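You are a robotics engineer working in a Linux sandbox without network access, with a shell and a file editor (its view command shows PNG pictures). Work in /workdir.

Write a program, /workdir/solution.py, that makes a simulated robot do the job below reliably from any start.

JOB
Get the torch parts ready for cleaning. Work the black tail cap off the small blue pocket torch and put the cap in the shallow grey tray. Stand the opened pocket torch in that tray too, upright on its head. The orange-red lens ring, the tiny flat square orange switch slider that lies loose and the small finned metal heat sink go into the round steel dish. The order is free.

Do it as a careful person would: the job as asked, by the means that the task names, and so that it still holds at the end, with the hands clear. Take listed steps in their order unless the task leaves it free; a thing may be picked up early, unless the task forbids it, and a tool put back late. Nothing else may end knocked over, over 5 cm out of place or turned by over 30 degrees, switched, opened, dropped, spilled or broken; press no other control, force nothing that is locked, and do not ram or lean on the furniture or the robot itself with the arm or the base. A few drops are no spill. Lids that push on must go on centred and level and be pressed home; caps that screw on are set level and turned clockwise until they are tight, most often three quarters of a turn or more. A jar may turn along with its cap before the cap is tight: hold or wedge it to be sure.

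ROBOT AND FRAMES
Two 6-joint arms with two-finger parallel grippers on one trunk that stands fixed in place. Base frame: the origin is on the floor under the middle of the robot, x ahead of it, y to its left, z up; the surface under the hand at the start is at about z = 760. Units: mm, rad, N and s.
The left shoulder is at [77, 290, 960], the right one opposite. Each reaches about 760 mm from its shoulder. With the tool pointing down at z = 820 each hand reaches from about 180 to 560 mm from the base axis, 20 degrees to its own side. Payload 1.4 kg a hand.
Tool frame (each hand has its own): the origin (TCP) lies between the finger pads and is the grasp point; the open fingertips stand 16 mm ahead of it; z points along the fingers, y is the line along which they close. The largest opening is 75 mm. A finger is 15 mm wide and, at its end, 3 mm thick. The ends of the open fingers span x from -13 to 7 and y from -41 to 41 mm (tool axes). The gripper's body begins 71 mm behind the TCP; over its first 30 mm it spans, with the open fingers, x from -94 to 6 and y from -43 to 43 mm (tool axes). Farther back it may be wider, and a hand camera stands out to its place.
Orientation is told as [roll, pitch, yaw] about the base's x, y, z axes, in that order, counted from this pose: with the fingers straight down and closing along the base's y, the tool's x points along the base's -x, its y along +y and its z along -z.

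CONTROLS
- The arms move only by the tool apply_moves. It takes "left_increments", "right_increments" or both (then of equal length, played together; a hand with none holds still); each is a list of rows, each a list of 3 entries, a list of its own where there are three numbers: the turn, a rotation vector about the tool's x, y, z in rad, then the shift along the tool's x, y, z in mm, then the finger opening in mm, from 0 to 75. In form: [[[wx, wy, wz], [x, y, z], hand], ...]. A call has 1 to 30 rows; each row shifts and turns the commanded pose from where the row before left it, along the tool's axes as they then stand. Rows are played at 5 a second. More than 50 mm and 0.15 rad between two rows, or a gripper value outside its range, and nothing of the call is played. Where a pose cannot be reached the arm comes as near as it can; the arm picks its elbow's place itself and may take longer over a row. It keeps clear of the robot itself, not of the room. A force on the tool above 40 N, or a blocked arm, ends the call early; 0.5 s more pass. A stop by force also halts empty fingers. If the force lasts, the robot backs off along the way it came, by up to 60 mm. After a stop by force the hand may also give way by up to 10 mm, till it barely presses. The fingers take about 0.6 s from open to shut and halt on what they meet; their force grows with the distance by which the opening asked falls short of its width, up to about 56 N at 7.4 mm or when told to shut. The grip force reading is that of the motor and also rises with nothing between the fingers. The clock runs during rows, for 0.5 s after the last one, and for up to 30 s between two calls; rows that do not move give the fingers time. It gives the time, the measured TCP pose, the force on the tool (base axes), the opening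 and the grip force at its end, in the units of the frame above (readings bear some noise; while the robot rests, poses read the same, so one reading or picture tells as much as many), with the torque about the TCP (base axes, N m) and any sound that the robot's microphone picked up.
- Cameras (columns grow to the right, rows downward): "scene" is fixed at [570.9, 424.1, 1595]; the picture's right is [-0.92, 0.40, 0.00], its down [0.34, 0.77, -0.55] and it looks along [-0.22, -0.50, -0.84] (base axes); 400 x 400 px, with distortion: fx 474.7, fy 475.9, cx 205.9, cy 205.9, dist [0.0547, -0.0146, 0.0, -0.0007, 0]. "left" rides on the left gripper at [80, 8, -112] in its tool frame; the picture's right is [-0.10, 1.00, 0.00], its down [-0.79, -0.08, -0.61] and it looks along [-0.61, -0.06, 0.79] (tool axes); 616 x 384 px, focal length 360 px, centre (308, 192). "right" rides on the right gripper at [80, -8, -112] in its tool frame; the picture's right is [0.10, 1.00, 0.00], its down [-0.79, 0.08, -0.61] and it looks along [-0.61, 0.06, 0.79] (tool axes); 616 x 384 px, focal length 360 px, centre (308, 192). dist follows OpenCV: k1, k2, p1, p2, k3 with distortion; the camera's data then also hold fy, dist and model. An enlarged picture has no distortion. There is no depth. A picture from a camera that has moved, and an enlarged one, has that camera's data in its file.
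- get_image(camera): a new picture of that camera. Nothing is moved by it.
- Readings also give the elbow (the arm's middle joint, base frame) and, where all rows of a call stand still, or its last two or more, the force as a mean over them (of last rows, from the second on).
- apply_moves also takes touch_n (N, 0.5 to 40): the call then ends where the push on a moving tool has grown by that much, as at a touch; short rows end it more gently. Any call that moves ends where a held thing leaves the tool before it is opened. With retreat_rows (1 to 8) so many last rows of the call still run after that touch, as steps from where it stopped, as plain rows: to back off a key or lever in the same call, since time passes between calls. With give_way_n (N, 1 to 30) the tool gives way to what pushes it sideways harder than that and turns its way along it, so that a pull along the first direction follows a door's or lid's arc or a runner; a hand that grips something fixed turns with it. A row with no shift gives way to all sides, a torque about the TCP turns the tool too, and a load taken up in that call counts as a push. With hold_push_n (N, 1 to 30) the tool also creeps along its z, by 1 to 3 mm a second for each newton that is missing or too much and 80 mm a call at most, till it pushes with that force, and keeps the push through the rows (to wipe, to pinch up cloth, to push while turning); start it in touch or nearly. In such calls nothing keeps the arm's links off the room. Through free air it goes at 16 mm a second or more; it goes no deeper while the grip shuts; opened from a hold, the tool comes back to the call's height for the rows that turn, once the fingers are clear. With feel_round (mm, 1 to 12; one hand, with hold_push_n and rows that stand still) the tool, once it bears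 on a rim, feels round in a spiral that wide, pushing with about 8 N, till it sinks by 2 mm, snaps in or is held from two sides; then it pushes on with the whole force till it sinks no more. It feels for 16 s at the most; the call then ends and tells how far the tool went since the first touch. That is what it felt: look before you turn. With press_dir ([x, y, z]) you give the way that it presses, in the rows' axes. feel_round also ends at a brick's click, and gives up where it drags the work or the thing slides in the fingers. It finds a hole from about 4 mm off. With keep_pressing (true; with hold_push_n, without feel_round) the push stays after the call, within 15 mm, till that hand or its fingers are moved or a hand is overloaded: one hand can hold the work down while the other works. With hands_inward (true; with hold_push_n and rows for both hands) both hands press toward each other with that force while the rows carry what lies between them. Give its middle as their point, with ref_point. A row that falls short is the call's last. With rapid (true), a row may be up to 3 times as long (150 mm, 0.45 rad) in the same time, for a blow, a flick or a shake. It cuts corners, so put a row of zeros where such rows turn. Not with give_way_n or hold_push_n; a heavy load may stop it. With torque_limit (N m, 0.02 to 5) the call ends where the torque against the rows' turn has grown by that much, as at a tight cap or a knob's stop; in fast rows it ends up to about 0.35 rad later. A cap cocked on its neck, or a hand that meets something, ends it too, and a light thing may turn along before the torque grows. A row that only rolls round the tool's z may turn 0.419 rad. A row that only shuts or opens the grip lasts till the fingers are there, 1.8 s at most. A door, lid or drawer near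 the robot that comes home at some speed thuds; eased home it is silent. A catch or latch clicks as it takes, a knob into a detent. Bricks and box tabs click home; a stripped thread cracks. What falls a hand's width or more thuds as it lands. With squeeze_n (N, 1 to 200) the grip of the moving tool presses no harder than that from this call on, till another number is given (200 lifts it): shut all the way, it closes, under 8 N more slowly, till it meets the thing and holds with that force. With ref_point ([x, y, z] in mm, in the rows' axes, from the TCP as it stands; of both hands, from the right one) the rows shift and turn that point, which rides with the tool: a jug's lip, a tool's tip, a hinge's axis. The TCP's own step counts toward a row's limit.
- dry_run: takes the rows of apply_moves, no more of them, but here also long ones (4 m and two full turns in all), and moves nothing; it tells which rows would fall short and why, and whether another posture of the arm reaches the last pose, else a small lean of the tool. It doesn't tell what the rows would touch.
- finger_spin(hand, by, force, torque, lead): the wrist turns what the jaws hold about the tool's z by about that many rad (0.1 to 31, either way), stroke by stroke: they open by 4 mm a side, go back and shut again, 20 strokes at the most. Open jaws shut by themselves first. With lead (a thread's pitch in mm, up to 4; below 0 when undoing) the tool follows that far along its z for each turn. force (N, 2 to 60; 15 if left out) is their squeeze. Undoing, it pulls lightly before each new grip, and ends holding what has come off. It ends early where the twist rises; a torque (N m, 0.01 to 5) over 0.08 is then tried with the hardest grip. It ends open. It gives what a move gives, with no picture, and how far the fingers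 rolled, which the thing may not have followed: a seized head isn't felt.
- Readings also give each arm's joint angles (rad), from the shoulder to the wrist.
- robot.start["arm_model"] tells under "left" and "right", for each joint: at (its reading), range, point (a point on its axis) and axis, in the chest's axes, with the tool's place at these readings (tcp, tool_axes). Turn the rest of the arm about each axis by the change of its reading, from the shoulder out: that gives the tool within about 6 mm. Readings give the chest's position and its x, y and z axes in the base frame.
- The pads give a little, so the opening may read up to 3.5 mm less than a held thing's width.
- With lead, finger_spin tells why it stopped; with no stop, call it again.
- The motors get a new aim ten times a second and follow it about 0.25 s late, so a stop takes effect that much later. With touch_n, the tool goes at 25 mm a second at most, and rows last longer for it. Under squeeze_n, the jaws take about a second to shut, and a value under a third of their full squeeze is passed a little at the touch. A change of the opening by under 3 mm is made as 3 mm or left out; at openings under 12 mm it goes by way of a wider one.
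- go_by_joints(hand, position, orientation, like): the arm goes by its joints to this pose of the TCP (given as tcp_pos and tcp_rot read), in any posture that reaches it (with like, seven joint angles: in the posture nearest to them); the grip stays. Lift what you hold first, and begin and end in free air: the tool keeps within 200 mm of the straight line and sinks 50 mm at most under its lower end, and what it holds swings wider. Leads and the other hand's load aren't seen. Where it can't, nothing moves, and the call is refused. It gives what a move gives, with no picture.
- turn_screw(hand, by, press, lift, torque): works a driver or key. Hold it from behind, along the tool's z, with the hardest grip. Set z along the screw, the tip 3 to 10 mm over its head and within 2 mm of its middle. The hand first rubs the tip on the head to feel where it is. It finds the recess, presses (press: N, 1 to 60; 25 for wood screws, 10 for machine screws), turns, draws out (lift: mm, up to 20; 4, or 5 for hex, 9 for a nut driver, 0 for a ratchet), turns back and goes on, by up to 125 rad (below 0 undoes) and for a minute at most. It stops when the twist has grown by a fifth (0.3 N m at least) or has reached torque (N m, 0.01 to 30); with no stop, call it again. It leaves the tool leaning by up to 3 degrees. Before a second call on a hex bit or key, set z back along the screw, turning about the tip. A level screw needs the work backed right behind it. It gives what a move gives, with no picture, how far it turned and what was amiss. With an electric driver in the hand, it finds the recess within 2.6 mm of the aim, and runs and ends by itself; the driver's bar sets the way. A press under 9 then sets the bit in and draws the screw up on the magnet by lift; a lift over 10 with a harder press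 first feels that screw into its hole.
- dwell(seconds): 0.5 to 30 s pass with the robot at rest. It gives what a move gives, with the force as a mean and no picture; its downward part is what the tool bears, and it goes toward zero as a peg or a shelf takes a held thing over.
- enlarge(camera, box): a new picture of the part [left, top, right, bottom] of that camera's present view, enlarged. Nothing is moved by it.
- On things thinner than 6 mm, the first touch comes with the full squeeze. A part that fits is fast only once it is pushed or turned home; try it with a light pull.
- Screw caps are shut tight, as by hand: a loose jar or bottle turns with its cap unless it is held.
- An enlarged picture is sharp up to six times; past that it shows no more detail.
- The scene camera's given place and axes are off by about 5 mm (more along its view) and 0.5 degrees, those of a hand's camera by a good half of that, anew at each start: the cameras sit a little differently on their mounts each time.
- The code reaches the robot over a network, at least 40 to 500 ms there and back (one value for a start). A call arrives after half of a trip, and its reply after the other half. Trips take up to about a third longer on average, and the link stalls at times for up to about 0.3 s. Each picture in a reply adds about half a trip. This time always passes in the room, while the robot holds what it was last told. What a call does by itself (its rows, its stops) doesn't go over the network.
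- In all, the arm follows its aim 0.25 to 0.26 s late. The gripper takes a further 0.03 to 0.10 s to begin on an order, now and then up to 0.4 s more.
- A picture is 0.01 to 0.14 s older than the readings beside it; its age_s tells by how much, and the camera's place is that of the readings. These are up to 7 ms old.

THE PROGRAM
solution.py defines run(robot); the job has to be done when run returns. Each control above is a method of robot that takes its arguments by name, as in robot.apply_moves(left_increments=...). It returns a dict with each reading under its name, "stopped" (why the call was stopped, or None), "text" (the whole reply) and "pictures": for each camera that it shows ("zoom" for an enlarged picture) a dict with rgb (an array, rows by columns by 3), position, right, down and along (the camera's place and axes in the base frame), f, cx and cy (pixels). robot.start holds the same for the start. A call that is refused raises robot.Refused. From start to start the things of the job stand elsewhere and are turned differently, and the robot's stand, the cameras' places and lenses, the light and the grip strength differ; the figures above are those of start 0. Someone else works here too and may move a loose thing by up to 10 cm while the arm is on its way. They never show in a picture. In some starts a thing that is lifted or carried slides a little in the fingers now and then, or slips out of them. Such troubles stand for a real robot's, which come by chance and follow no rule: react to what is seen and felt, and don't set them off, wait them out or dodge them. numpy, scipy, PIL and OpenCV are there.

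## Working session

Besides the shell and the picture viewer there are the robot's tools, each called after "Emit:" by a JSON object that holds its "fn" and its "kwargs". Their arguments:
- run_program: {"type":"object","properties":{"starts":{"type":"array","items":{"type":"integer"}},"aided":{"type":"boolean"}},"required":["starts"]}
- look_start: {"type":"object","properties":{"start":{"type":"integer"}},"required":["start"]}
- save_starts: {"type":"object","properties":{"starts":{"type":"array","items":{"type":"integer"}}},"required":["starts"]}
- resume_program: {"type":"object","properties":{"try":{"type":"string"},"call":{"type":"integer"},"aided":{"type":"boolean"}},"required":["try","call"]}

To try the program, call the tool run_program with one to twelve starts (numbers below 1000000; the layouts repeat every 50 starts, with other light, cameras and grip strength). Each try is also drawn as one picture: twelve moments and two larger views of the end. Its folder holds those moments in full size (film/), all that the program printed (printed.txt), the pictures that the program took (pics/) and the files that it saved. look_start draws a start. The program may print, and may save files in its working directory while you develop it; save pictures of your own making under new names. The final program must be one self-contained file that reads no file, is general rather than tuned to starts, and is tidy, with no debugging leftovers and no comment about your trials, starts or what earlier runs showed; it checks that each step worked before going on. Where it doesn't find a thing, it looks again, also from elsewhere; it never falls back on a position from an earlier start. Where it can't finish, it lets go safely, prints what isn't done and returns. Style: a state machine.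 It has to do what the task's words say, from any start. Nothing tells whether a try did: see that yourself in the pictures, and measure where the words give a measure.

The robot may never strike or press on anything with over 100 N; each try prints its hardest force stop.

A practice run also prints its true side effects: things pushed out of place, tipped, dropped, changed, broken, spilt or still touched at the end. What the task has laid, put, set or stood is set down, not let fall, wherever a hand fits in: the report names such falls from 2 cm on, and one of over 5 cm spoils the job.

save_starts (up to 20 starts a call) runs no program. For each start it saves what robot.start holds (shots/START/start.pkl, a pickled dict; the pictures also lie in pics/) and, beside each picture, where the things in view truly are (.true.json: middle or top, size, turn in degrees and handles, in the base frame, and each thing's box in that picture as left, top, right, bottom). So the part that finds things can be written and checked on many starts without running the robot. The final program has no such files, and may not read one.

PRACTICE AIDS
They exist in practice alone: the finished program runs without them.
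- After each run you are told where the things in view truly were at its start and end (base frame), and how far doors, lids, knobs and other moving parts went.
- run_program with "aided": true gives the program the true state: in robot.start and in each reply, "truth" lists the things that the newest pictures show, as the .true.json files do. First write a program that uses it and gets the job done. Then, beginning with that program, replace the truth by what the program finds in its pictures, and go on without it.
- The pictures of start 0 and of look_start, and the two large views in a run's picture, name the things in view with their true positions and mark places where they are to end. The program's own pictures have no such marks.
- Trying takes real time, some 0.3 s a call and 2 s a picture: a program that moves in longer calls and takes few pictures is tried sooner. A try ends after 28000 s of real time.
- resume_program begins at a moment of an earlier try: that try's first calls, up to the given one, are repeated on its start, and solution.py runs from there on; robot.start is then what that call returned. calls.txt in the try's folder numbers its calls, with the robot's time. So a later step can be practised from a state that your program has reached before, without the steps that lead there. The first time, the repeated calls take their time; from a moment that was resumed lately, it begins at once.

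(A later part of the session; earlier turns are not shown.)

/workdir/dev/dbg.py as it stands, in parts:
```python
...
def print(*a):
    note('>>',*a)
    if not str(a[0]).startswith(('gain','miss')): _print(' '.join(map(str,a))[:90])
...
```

Emit:
{"fn": "run_program", "kwargs": {"starts": [30,31,32,33,34,35,36,37,38,39]}}

```text
start 30: the program ran to its end; ended at 396 s after 298 calls; force stops 0; side effects: none; picture: runs/027_start30/film.png
truly, at the start (base frame, mm): pocket torch middle [466.0, -134.0, 798.0], turned -178.0 degrees; parts tray top [525.0, -348.0, 764.0], turned 7.0 degrees; lens ring middle [408.0, -57.0, 765.0], turned 13.0 degrees; steel dish middle [532.0, 87.0, 781.0], turned 105.0 degrees; switch cap middle [368.0, 153.0, 761.0], turned 33.0 degrees; used heat sink middle [524.0, 214.0, 766.0], turned -159.0 degrees; torch tail cap middle [466.0, -134.0, 844.0], turned -178.0 degrees; parts tray middle [525.0, -348.0, 772.0], turned 7.0 degrees; stylus middle [670.0, -351.0, 764.0], turned 75.0 degrees
truly, at the end (base frame, mm): pocket torch middle [563.0, -346.0, 802.0], turned 153.0 degrees; parts tray top [525.0, -348.0, 764.0], turned 7.0 degrees; lens ring middle [535.0, 87.0, 785.0], turned 44.0 degrees; steel dish middle [533.0, 87.0, 781.0], turned 106.0 degrees; switch cap middle [550.0, 87.0, 768.0], turned -20.0 degrees; used heat sink middle [531.0, 92.0, 773.0], turned 161.0 degrees; torch tail cap middle [478.0, -361.0, 772.0], turned 151.0 degrees; parts tray middle [525.0, -348.0, 772.0], turned 7.0 degrees
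truly, parts that move: pocket torch switch slides from 0 (shut) to 6 (open) mm: -0 at the start, -0 to -0 on the way, -0 at the end; volume knob turns from 0 (shut) to 270 (open) degrees: 70 at the start, 70 to 70 on the way, 70 at the end; red clip jaw turns from 0 (shut) to 14 (open) degrees: -0 at the start, -0 to -0 on the way, -0 at the end; bass knob turns from -135 (shut) to 135 (open) degrees: -0 at the start, -0 to -0 on the way, -0 at the end; treble knob turns from -135 (shut) to 135 (open) degrees: 50 at the start, 50 to 50 on the way, 50 at the end; phone power button slides from 0 (shut) to 0 (open) mm: -0 at the start, -0 to -0 on the way, -0 at the end
take: the lens ring is not where it was

start 31: the program ran to its end; ended at 307 s after 257 calls; force stops 0; side effects: none; picture: runs/027_start31/film.png
truly, at the start (base frame, mm): pocket torch middle [409.0, 6.0, 798.0], turned 144.0 degrees; parts tray top [508.0, -333.0, 764.0], turned 39.0 degrees; lens ring middle [389.0, 126.0, 765.0], turned 29.0 degrees; steel dish middle [542.0, 147.0, 781.0], turned -8.0 degrees; switch cap middle [498.0, 68.0, 761.0], turned 147.0 degrees; used heat sink middle [468.0, 239.0, 766.0], turned 172.0 degrees; torch tail cap middle [409.0, 6.0, 844.0], turned 144.0 degrees; parts tray middle [508.0, -333.0, 772.0], turned 39.0 degrees
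truly, at the end (base frame, mm): pocket torch middle [549.0, -303.0, 802.0], turned 107.0 degrees; lens ring middle [550.0, 145.0, 788.0], turned 41.0 degrees; steel dish middle [543.0, 146.0, 781.0], turned -8.0 degrees; switch cap middle [557.0, 139.0, 768.0], turned 161.0 degrees; used heat sink middle [542.0, 147.0, 775.0], turned 162.0 degrees; torch tail cap middle [462.0, -355.0, 772.0], turned 98.0 degrees; parts tray middle [511.0, -325.0, 772.0], turned 38.0 degrees
truly, parts that move: pocket torch switch slides from 0 (shut) to 6 (open) mm: -0 at the start, -0 to -0 on the way, -0 at the end; volume knob turns from 0 (shut) to 270 (open) degrees: 70 at the start, 70 to 70 on the way, 70 at the end; bass knob turns from -135 (shut) to 135 (open) degrees: -0 at the start, -0 to -0 on the way, -0 at the end; treble knob turns from -135 (shut) to 135 (open) degrees: 50 at the start, 50 to 50 on the way, 50 at the end; red clip jaw turns from 0 (shut) to 14 (open) degrees: -0 at the start, -0 to -0 on the way, -0 at the end; cell tester sliding contact slides from 0 (shut) to 12 (open) mm: 0 at the start, 0 to 0 on the way, 0 at the end

start 32: the program ran to its end; ended at 491 s after 322 calls; force stops 0; side effects: none; picture: runs/027_start32/film.png
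truly, at the start (base frame, mm): pocket torch middle [432.0, -148.0, 798.0], turned -143.0 degrees; parts tray top [457.0, -321.0, 764.0], turned -140.0 degrees; lens ring middle [525.0, -116.0, 765.0], turned 127.0 degrees; steel dish middle [534.0, 121.0, 781.0], turned 166.0 degrees; switch cap middle [553.0, 13.0, 761.0], turned 66.0 degrees; used heat sink middle [403.0, 74.0, 766.0], turned -81.0 degrees; torch tail cap middle [432.0, -148.0, 844.0], turned -143.0 degrees; pocket torch switch middle [423.0, -136.0, 802.0], slid to -0.0 (shut 0.0, open 6.0); parts tray middle [457.0, -321.0, 772.0], turned -140.0 degrees
truly, at the end (base frame, mm): pocket torch middle [495.0, -307.0, 802.0], turned -164.0 degrees; parts tray top [457.0, -329.0, 764.0], turned -140.0 degrees; lens ring middle [553.0, 116.0, 787.0], turned 125.0 degrees; steel dish middle [541.0, 122.0, 781.0], turned 159.0 degrees; switch cap middle [544.0, 122.0, 768.0], turned 69.0 degrees; used heat sink middle [553.0, 117.0, 775.0], turned -20.0 degrees; torch tail cap middle [434.0, -368.0, 772.0], turned -179.0 degrees; parts tray middle [457.0, -329.0, 772.0], turned -140.0 degrees; pocket torch switch middle [491.0, -292.0, 806.0], slid to -0.0 (shut 0.0, open 6.0)
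truly, parts that move: pocket torch switch slides from 0 (shut) to 6 (open) mm: -0 at the start, -0 to -0 on the way, -0 at the end; volume knob turns from 0 (shut) to 270 (open) degrees: 70 at the start, 70 to 70 on the way, 70 at the end; bass knob turns from -135 (shut) to 135 (open) degrees: -0 at the start, -0 to -0 on the way, -0 at the end; treble knob turns from -135 (shut) to 135 (open) degrees: 50 at the start, 50 to 50 on the way, 50 at the end; red clip jaw turns from 0 (shut) to 14 (open) degrees: -0 at the start, -0 to -0 on the way, -0 at the end
take: the lens ring is not where it was

start 33: the program ran to its end; ended at 399 s after 302 calls; force stops 0; side effects: none; picture: runs/027_start33/film.png
truly, at the start (base frame, mm): pocket torch middle [601.0, 8.0, 798.0], turned 171.0 degrees; parts tray top [557.0, -283.0, 764.0], turned 25.0 degrees; lens ring middle [476.0, -21.0, 765.0], turned 81.0 degrees; steel dish middle [670.0, 229.0, 781.0], turned -138.0 degrees; switch cap middle [627.0, 126.0, 761.0], turned 13.0 degrees; used heat sink middle [565.0, 216.0, 766.0], turned -56.0 degrees; torch tail cap middle [601.0, 8.0, 844.0], turned 171.0 degrees; parts tray middle [557.0, -283.0, 772.0], turned 25.0 degrees; pocket torch switch middle [603.0, 23.0, 802.0], slid to -0.0 (shut 0.0, open 6.0)
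truly, at the end (base frame, mm): pocket torch middle [595.0, -259.0, 802.0], turned 144.0 degrees; parts tray top [557.0, -283.0, 764.0], turned 25.0 degrees; lens ring middle [682.0, 240.0, 784.0], turned 116.0 degrees; steel dish middle [675.0, 237.0, 781.0], turned -137.0 degrees; switch cap middle [691.0, 238.0, 768.0], turned -5.0 degrees; used heat sink middle [667.0, 242.0, 773.0], turned -8.0 degrees; torch tail cap middle [507.0, -294.0, 772.0], turned 144.0 degrees; parts tray middle [557.0, -283.0, 772.0], turned 25.0 degrees; pocket torch switch middle [604.0, -246.0, 806.0], slid to -0.0 (shut 0.0, open 6.0)
truly, parts that move: pocket torch switch slides from 0 (shut) to 6 (open) mm: -0 at the start, -0 to -0 on the way, -0 at the end; volume knob turns from 0 (shut) to 270 (open) degrees: 70 at the start, 70 to 70 on the way, 70 at the end; bass knob turns from -135 (shut) to 135 (open) degrees: -0 at the start, -0 to -0 on the way, -0 at the end; treble knob turns from -135 (shut) to 135 (open) degrees: 50 at the start, 50 to 50 on the way, 50 at the end; red clip jaw turns from 0 (shut) to 14 (open) degrees: -0 at the start, -0 to -0 on the way, -0 at the end; small black clip jaw turns from 0 (shut) to 14 (open) degrees: -0 at the start, -0 to -0 on the way, -0 at the end; cell tester sliding contact slides from 0 (shut) to 12 (open) mm: 0 at the start, 0 to 0 on the way, 0 at the end; phone power button slides from 0 (shut) to 0 (open) mm: -0 at the start, -0 to -0 on the way, -0 at the end

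start 34: the program ran to its end; ended at 374 s after 271 calls; force stops 0; side effects: none; picture: runs/027_start34/film.png
truly, at the start (base frame, mm): pocket torch middle [435.0, 10.0, 798.0], turned -140.0 degrees; parts tray top [468.0, -167.0, 764.0], turned 76.0 degrees; lens ring middle [423.0, 197.0, 765.0], turned -95.0 degrees; steel dish middle [576.0, 144.0, 781.0], turned -102.0 degrees; switch cap middle [476.0, 132.0, 761.0], turned -135.0 degrees; used heat sink middle [522.0, 307.0, 766.0], turned 99.0 degrees; torch tail cap middle [435.0, 10.0, 844.0], turned -140.0 degrees; pocket torch switch middle [425.0, 21.0, 802.0], slid to -0.0 (shut 0.0, open 6.0); parts tray middle [468.0, -167.0, 772.0], turned 76.0 degrees
truly, at the end (base frame, mm): pocket torch middle [485.0, -115.0, 802.0], turned -157.0 degrees; parts tray top [467.0, -164.0, 764.0], turned 76.0 degrees; lens ring middle [605.0, 191.0, 788.0], turned -90.0 degrees; steel dish middle [598.0, 190.0, 781.0], turned -102.0 degrees; switch cap middle [616.0, 188.0, 768.0], turned 163.0 degrees; used heat sink middle [604.0, 192.0, 775.0], turned 79.0 degrees; torch tail cap middle [456.0, -198.0, 772.0], turned -166.0 degrees; parts tray middle [467.0, -164.0, 772.0], turned 76.0 degrees
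truly, parts that move: pocket torch switch slides from 0 (shut) to 6 (open) mm: -0 at the start, -0 to -0 on the way, -0 at the end; volume knob turns from 0 (shut) to 270 (open) degrees: 70 at the start, 70 to 70 on the way, 70 at the end; bass knob turns from -135 (shut) to 135 (open) degrees: -0 at the start, -0 to -0 on the way, -0 at the end; treble knob turns from -135 (shut) to 135 (open) degrees: 50 at the start, 50 to 50 on the way, 50 at the end; red clip jaw turns from 0 (shut) to 14 (open) degrees: -0 at the start, -0 to -0 on the way, -0 at the end

start 35: the program ran to its end; ended at 363 s after 278 calls; force stops 0; side effects: none; picture: runs/027_start35/film.png
truly, at the start (base frame, mm): pocket torch middle [492.0, -82.0, 798.0], turned 129.0 degrees; parts tray top [366.0, -307.0, 764.0], turned -89.0 degrees; lens ring middle [411.0, -38.0, 765.0], turned 7.0 degrees; steel dish middle [553.0, 157.0, 781.0], turned -94.0 degrees; switch cap middle [366.0, 9.0, 761.0], turned -175.0 degrees; used heat sink middle [520.0, 264.0, 766.0], turned -166.0 degrees; torch tail cap middle [492.0, -82.0, 844.0], turned 129.0 degrees; parts tray middle [366.0, -307.0, 772.0], turned -89.0 degrees; stylus middle [620.0, -351.0, 764.0], turned 75.0 degrees; treble knob middle [649.0, 102.0, 771.0], turned to 50.0 degrees (shut -135.0, open 135.0); bass knob middle [654.0, 83.0, 771.0], turned to -0.0 degrees (shut -135.0, open 135.0)
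truly, at the end (base frame, mm): pocket torch middle [365.0, -262.0, 802.0], turned 111.0 degrees; parts tray top [366.0, -307.0, 764.0], turned -89.0 degrees; lens ring middle [563.0, 158.0, 789.0], turned 35.0 degrees; steel dish middle [556.0, 158.0, 781.0], turned -95.0 degrees; switch cap middle [569.0, 158.0, 768.0], turned 166.0 degrees; used heat sink middle [555.0, 158.0, 775.0], turned 168.0 degrees; torch tail cap middle [369.0, -353.0, 772.0], turned 91.0 degrees; parts tray middle [366.0, -307.0, 772.0], turned -89.0 degrees; stylus middle [620.0, -351.0, 764.0], turned 75.0 degrees
truly, parts that move: treble knob turns from -135 (shut) to 135 (open) degrees: 50 at the start, 50 to 50 on the way, 50 at the end; bass knob turns from -135 (shut) to 135 (open) degrees: -0 at the start, -0 to -0 on the way, -0 at the end; volume knob turns from 0 (shut) to 270 (open) degrees: 70 at the start, 70 to 70 on the way, 70 at the end; red clip jaw turns from 0 (shut) to 14 (open) degrees: -0 at the start, -0 to -0 on the way, -0 at the end; pocket torch switch slides from 0 (shut) to 6 (open) mm: -0 at the start, -0 to -0 on the way, -0 at the end; phone power button slides from 0 (shut) to 0 (open) mm: -0 at the start, -0 to -0 on the way, -0 at the end

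start 36: the program ran to its end; ended at 439 s after 281 calls; force stops 0; side effects: none; picture: runs/027_start36/film.png
truly, at the start (base frame, mm): pocket torch middle [628.0, -127.0, 798.0], turned 58.0 degrees; parts tray top [474.0, -198.0, 764.0], turned -84.0 degrees; lens ring middle [509.0, 46.0, 765.0], turned -161.0 degrees; steel dish middle [630.0, 87.0, 781.0], turned -34.0 degrees; switch cap middle [514.0, 122.0, 761.0], turned -13.0 degrees; used heat sink middle [525.0, 386.0, 766.0], turned 75.0 degrees; parts tray middle [474.0, -198.0, 772.0], turned -84.0 degrees; torch tail cap middle [628.0, -127.0, 844.0], turned 58.0 degrees
truly, at the end (base frame, mm): pocket torch middle [472.0, -158.0, 802.0], turned 61.0 degrees; parts tray top [474.0, -198.0, 764.0], turned -84.0 degrees; lens ring middle [636.0, 77.0, 785.0], turned -174.0 degrees; steel dish middle [634.0, 86.0, 781.0], turned -33.0 degrees; switch cap middle [648.0, 79.0, 768.0], turned -21.0 degrees; used heat sink middle [631.0, 83.0, 773.0], turned 70.0 degrees; torch tail cap middle [474.0, -247.0, 772.0], turned 44.0 degrees; parts tray middle [474.0, -198.0, 772.0], turned -84.0 degrees; pocket torch switch middle [485.0, -165.0, 806.0], slid to -0.0 (shut 0.0, open 6.0)
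truly, parts that move: red clip jaw turns from 0 (shut) to 14 (open) degrees: -0 at the start, -0 to -0 on the way, -0 at the end; pocket torch switch slides from 0 (shut) to 6 (open) mm: -0 at the start, -0 to -0 on the way, -0 at the end; volume knob turns from 0 (shut) to 270 (open) degrees: 70 at the start, 70 to 70 on the way, 70 at the end; bass knob turns from -135 (shut) to 135 (open) degrees: -0 at the start, -0 to -0 on the way, -0 at the end; treble knob turns from -135 (shut) to 135 (open) degrees: 50 at the start, 50 to 50 on the way, 50 at the end; small black clip jaw turns from 0 (shut) to 14 (open) degrees: -0 at the start, -0 to -0 on the way, -0 at the end
take: the switch slider is not where it was

start 37: the program ran to its end; ended at 712 s after 556 calls; force stops 0; side effects: none; picture: runs/027_start37/film.png
truly, at the start (base frame, mm): pocket torch middle [341.0, -55.0, 798.0], turned 166.0 degrees; parts tray top [477.0, -221.0, 764.0], turned -66.0 degrees; lens ring middle [414.0, 116.0, 765.0], turned -86.0 degrees; steel dish middle [513.0, 225.0, 781.0], turned 7.0 degrees; switch cap middle [427.0, 214.0, 761.0], turned -165.0 degrees; used heat sink middle [370.0, 264.0, 766.0], turned -114.0 degrees; torch tail cap middle [341.0, -55.0, 844.0], turned 166.0 degrees; pocket torch switch middle [345.0, -40.0, 802.0], slid to -0.0 (shut 0.0, open 6.0); parts tray middle [477.0, -221.0, 772.0], turned -66.0 degrees; treble knob middle [649.0, 152.0, 771.0], turned to 50.0 degrees (shut -135.0, open 135.0); bass knob middle [654.0, 133.0, 771.0], turned to -0.0 degrees (shut -135.0, open 135.0); volume knob middle [658.0, 114.0, 771.0], turned to 70.0 degrees (shut 0.0, open 270.0)
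truly, at the end (base frame, mm): pocket torch middle [504.0, -263.0, 802.0], turned 130.0 degrees; parts tray top [477.0, -221.0, 764.0], turned -65.0 degrees; lens ring middle [530.0, 224.0, 787.0], turned -69.0 degrees; steel dish middle [517.0, 226.0, 781.0], turned 9.0 degrees; switch cap middle [532.0, 225.0, 768.0], turned 169.0 degrees; used heat sink middle [514.0, 227.0, 775.0], turned -102.0 degrees; pocket torch switch middle [515.0, -253.0, 806.0], slid to -0.0 (shut 0.0, open 6.0); parts tray middle [477.0, -221.0, 772.0], turned -65.0 degrees; torch tail cap middle [461.0, -185.0, 772.0], turned 134.0 degrees; block battery middle [605.0, -479.0, 768.0], turned 82.0 degrees
truly, parts that move: pocket torch switch slides from 0 (shut) to 6 (open) mm: -0 at the start, -0 to -0 on the way, -0 at the end; treble knob turns from -135 (shut) to 135 (open) degrees: 50 at the start, 50 to 50 on the way, 50 at the end; bass knob turns from -135 (shut) to 135 (open) degrees: -0 at the start, -0 to -0 on the way, -0 at the end; volume knob turns from 0 (shut) to 270 (open) degrees: 70 at the start, 70 to 70 on the way, 70 at the end; red clip jaw turns from 0 (shut) to 14 (open) degrees: -0 at the start, -0 to -0 on the way, -0 at the end; small black clip jaw turns from 0 (shut) to 14 (open) degrees: -0 at the start, -0 to -0 on the way, -0 at the end; multimeter dial turns from -60 (shut) to 60 (open) degrees: -60 at the start, -60 to -60 on the way, -60 at the end; cell tester sliding contact slides from 0 (shut) to 12 (open) mm: 0 at the start, 0 to 0 on the way, 0 at the end
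take: the switch slider is not where it was
take: the switch slider is out of reach
take: the switch slider is not where it was
take: the switch slider is out of reach
take: the switch slider is not where it was
take: the switch slider is out of reach
not done: the switch slider is not in the steel dish, or was not seen there

start 38: the program ran to its end; ended at 384 s after 295 calls; force stops 0; side effects: none; picture: runs/027_start38/film.png
truly, at the start (base frame, mm): pocket torch middle [624.0, -113.0, 798.0], turned -42.0 degrees; parts tray top [514.0, -266.0, 764.0], turned 80.0 degrees; lens ring middle [473.0, 83.0, 765.0], turned 36.0 degrees; steel dish middle [597.0, 152.0, 781.0], turned 114.0 degrees; switch cap middle [530.0, 314.0, 761.0], turned 30.0 degrees; used heat sink middle [476.0, 355.0, 766.0], turned 176.0 degrees; parts tray middle [514.0, -266.0, 772.0], turned 80.0 degrees; torch tail cap middle [624.0, -113.0, 844.0], turned -42.0 degrees; pocket torch switch middle [614.0, -124.0, 802.0], slid to -0.0 (shut 0.0, open 6.0)
truly, at the end (base frame, mm): pocket torch middle [516.0, -219.0, 802.0], turned -48.0 degrees; parts tray top [514.0, -267.0, 764.0], turned 80.0 degrees; lens ring middle [609.0, 144.0, 788.0], turned 34.0 degrees; steel dish middle [597.0, 152.0, 781.0], turned 114.0 degrees; switch cap middle [598.0, 147.0, 768.0], turned -153.0 degrees; used heat sink middle [604.0, 142.0, 776.0], turned 165.0 degrees; torch tail cap middle [499.0, -312.0, 772.0], turned -62.0 degrees; pocket torch switch middle [505.0, -229.0, 806.0], slid to -0.0 (shut 0.0, open 6.0); parts tray middle [514.0, -267.0, 772.0], turned 80.0 degrees
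truly, parts that move: pocket torch switch slides from 0 (shut) to 6 (open) mm: -0 at the start, -0 to -0 on the way, -0 at the end; red clip jaw turns from 0 (shut) to 14 (open) degrees: -0 at the start, -0 to -0 on the way, -0 at the end; volume knob turns from 0 (shut) to 270 (open) degrees: 70 at the start, 70 to 70 on the way, 70 at the end; bass knob turns from -135 (shut) to 135 (open) degrees: -0 at the start, -0 to -0 on the way, -0 at the end; treble knob turns from -135 (shut) to 135 (open) degrees: 50 at the start, 50 to 50 on the way, 50 at the end
put: the left arm was stopped: stopped in row 4 (left hand): the held thing left the tool; the commanded pose is now the measured one
take: the lens ring is not where it was

start 39: the program ran to its end; ended at 359 s after 290 calls; force stops 0; side effects: none; picture: runs/027_start39/film.png
truly, at the start (base frame, mm): pocket torch middle [478.0, -36.0, 798.0], turned -48.0 degrees; parts tray top [460.0, -281.0, 764.0], turned 149.0 degrees; lens ring middle [404.0, 124.0, 765.0], turned 0.0 degrees; steel dish middle [571.0, 97.0, 781.0], turned -148.0 degrees; switch cap middle [576.0, 205.0, 761.0], turned 99.0 degrees; used heat sink middle [541.0, 359.0, 766.0], turned -153.0 degrees; torch tail cap middle [478.0, -36.0, 844.0], turned -48.0 degrees; pocket torch switch middle [467.0, -46.0, 802.0], slid to -0.0 (shut 0.0, open 6.0); parts tray middle [460.0, -281.0, 772.0], turned 149.0 degrees; block battery middle [655.0, -479.0, 768.0], turned 82.0 degrees
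truly, at the end (base frame, mm): pocket torch middle [413.0, -252.0, 802.0], turned -72.0 degrees; parts tray top [460.0, -281.0, 764.0], turned 149.0 degrees; lens ring middle [577.0, 98.0, 787.0], turned 12.0 degrees; steel dish middle [573.0, 96.0, 781.0], turned -148.0 degrees; switch cap middle [589.0, 93.0, 768.0], turned 69.0 degrees; used heat sink middle [581.0, 97.0, 775.0], turned 160.0 degrees; pocket torch switch middle [399.0, -257.0, 806.0], slid to -0.0 (shut 0.0, open 6.0); parts tray middle [460.0, -281.0, 772.0], turned 149.0 degrees; torch tail cap middle [498.0, -300.0, 772.0], turned -83.0 degrees
truly, parts that move: pocket torch switch slides from 0 (shut) to 6 (open) mm: -0 at the start, -0 to -0 on the way, -0 at the end; volume knob turns from 0 (shut) to 270 (open) degrees: 70 at the start, 70 to 70 on the way, 70 at the end; bass knob turns from -135 (shut) to 135 (open) degrees: -0 at the start, -0 to -0 on the way, -0 at the end; treble knob turns from -135 (shut) to 135 (open) degrees: 50 at the start, 50 to 50 on the way, 50 at the end; red clip jaw turns from 0 (shut) to 14 (open) degrees: -0 at the start, -0 to -0 on the way, -0 at the end; small black clip jaw turns from 0 (shut) to 14 (open) degrees: -0 at the start, -0 to -0 on the way, -0 at the end; phone power button slides from 0 (shut) to 0 (open) mm: -0 at the start, -0 to -0 on the way, -0 at the end
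```

```bash
cd /workdir; ls runs/027_start37 runs/027_start37/film; ls runs/027_start37/pics | wc -l; sed -n '1,3p;195,215p' runs/027_start37/calls.txt | cut -c1-140; python3 -c "
from PIL import Image
print(Image.open('runs/027_start37/film.png').size)"
```

```text
runs/027_start37:
calls.txt
film
film.png
pics
printed.txt
solution.py

runs/027_start37/film:
00_0s.png
01_35s.png
02_72s.png
03_128s.png
04_184s.png
05_243s.png
06_338s.png
07_420s.png
08_510s.png
09_585s.png
10_639s.png
11_712s.png
722
1 0.2 s enlarge
2 0.7 s enlarge
3 4.4 s apply_moves
195 306.7 s enlarge
196 307.5 s enlarge
197 308.3 s enlarge
198 309.1 s enlarge
199 309.9 s enlarge
200 310.8 s enlarge
201 311.6 s enlarge
202 312.5 s enlarge
203 313.0 s enlarge
204 313.4 s enlarge
205 313.8 s enlarge
206 318.4 s apply_moves
207 318.6 s enlarge
208 320.7 s apply_moves
209 321.0 s enlarge
210 322.5 s apply_moves
211 323.7 s apply_moves
212 325.4 s apply_moves
213 327.2 s apply_moves
214 327.5 s enlarge
215 328.8 s apply_moves
(1280, 1000)
```

View /workdir/runs/027_start37/film.png

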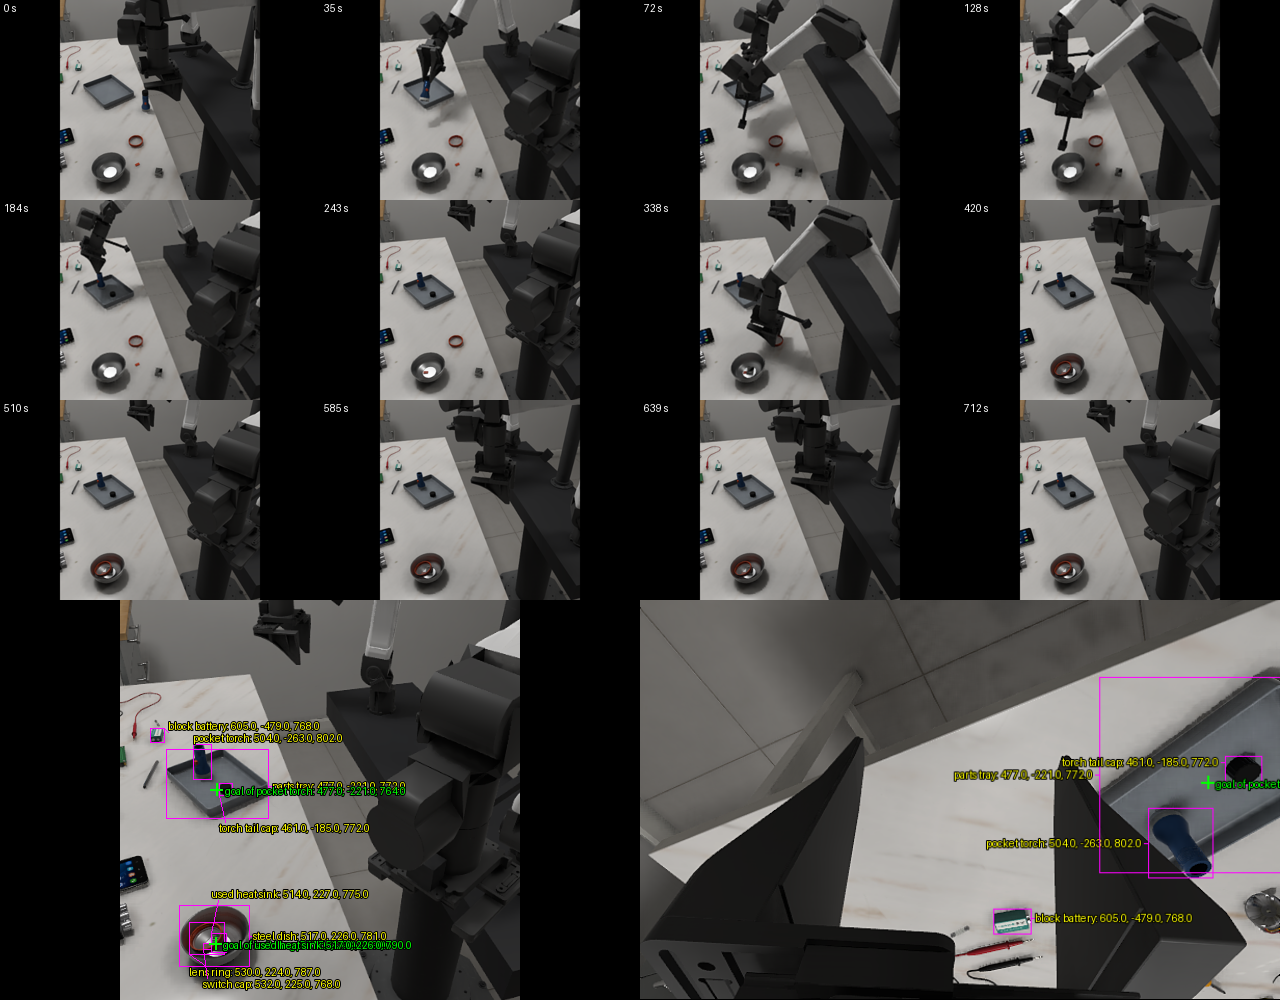

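```bash
cd /workdir; md5sum solution.py dev/v027_final.py; cat runs/027_start37/printed.txt; wc -l dev/p*.py; tail -n 80 runs/027_start37/calls.txt | cut -c1-200
```

```text
97987e650f2f6507529a71e89c0ee12e  solution.py
97987e650f2f6507529a71e89c0ee12e  dev/v027_final.py
take: the switch slider is not where it was
take: the switch slider is out of reach
take: the switch slider is not where it was
take: the switch slider is out of reach
take: the switch slider is not where it was
take: the switch slider is out of reach
not done: the switch slider is not in the steel dish, or was not seen there
  103 dev/p0_head.py
  584 dev/p1_view.py
  291 dev/p2_hand.py
  124 dev/p3_scene.py
  143 dev/p4_plan.py
  556 dev/p5_job.py
    6 dev/path.py
 1807 total
477 631.2 s enlarge
478 631.6 s enlarge
479 635.4 s apply_moves
480 639.1 s apply_moves
481 639.3 s get_image
482 639.7 s enlarge
483 640.0 s enlarge
484 640.4 s enlarge
485 640.7 s enlarge
486 641.2 s enlarge
487 642.0 s enlarge
488 642.9 s enlarge
489 643.7 s enlarge
490 644.5 s enlarge
491 645.3 s enlarge
492 646.1 s enlarge
493 647.0 s enlarge
494 647.4 s enlarge
495 647.8 s enlarge
496 648.2 s enlarge
497 648.6 s enlarge
498 649.0 s enlarge
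499 652.3 s apply_moves
500 652.5 s enlarge
501 653.1 s enlarge
502 656.1 s apply_moves
503 656.3 s get_image
504 656.8 s enlarge
505 657.1 s enlarge
506 657.5 s enlarge
507 658.0 s enlarge
508 658.4 s enlarge
509 658.8 s enlarge
510 662.7 s apply_moves
511 665.5 s apply_moves
512 667.0 s apply_moves
513 670.6 s apply_moves
514 670.9 s get_image
515 671.2 s enlarge
516 671.6 s enlarge
517 671.9 s enlarge
518 672.3 s enlarge
519 676.5 s enlarge
520 677.3 s enlarge
521 678.1 s enlarge
522 678.9 s enlarge
523 679.7 s enlarge
524 680.5 s enlarge
525 681.3 s enlarge
526 682.1 s enlarge
527 682.6 s enlarge
528 683.0 s enlarge
529 683.4 s enlarge
530 683.8 s enlarge
531 684.5 s enlarge
532 684.9 s enlarge
533 688.9 s apply_moves
534 692.5 s apply_moves
535 692.7 s get_image
536 693.1 s enlarge
537 693.5 s enlarge
538 693.8 s enlarge
539 694.2 s enlarge
540 694.7 s enlarge
541 695.5 s enlarge
542 696.3 s enlarge
543 697.2 s enlarge
544 698.0 s enlarge
545 698.8 s enlarge
546 699.6 s enlarge
547 700.5 s enlarge
548 700.9 s enlarge
549 701.3 s enlarge
550 701.8 s enlarge
551 702.2 s enlarge
552 702.6 s enlarge
553 703.9 s apply_moves
554 707.5 s apply_moves
555 708.6 s apply_moves
556 712.1 s apply_moves
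```

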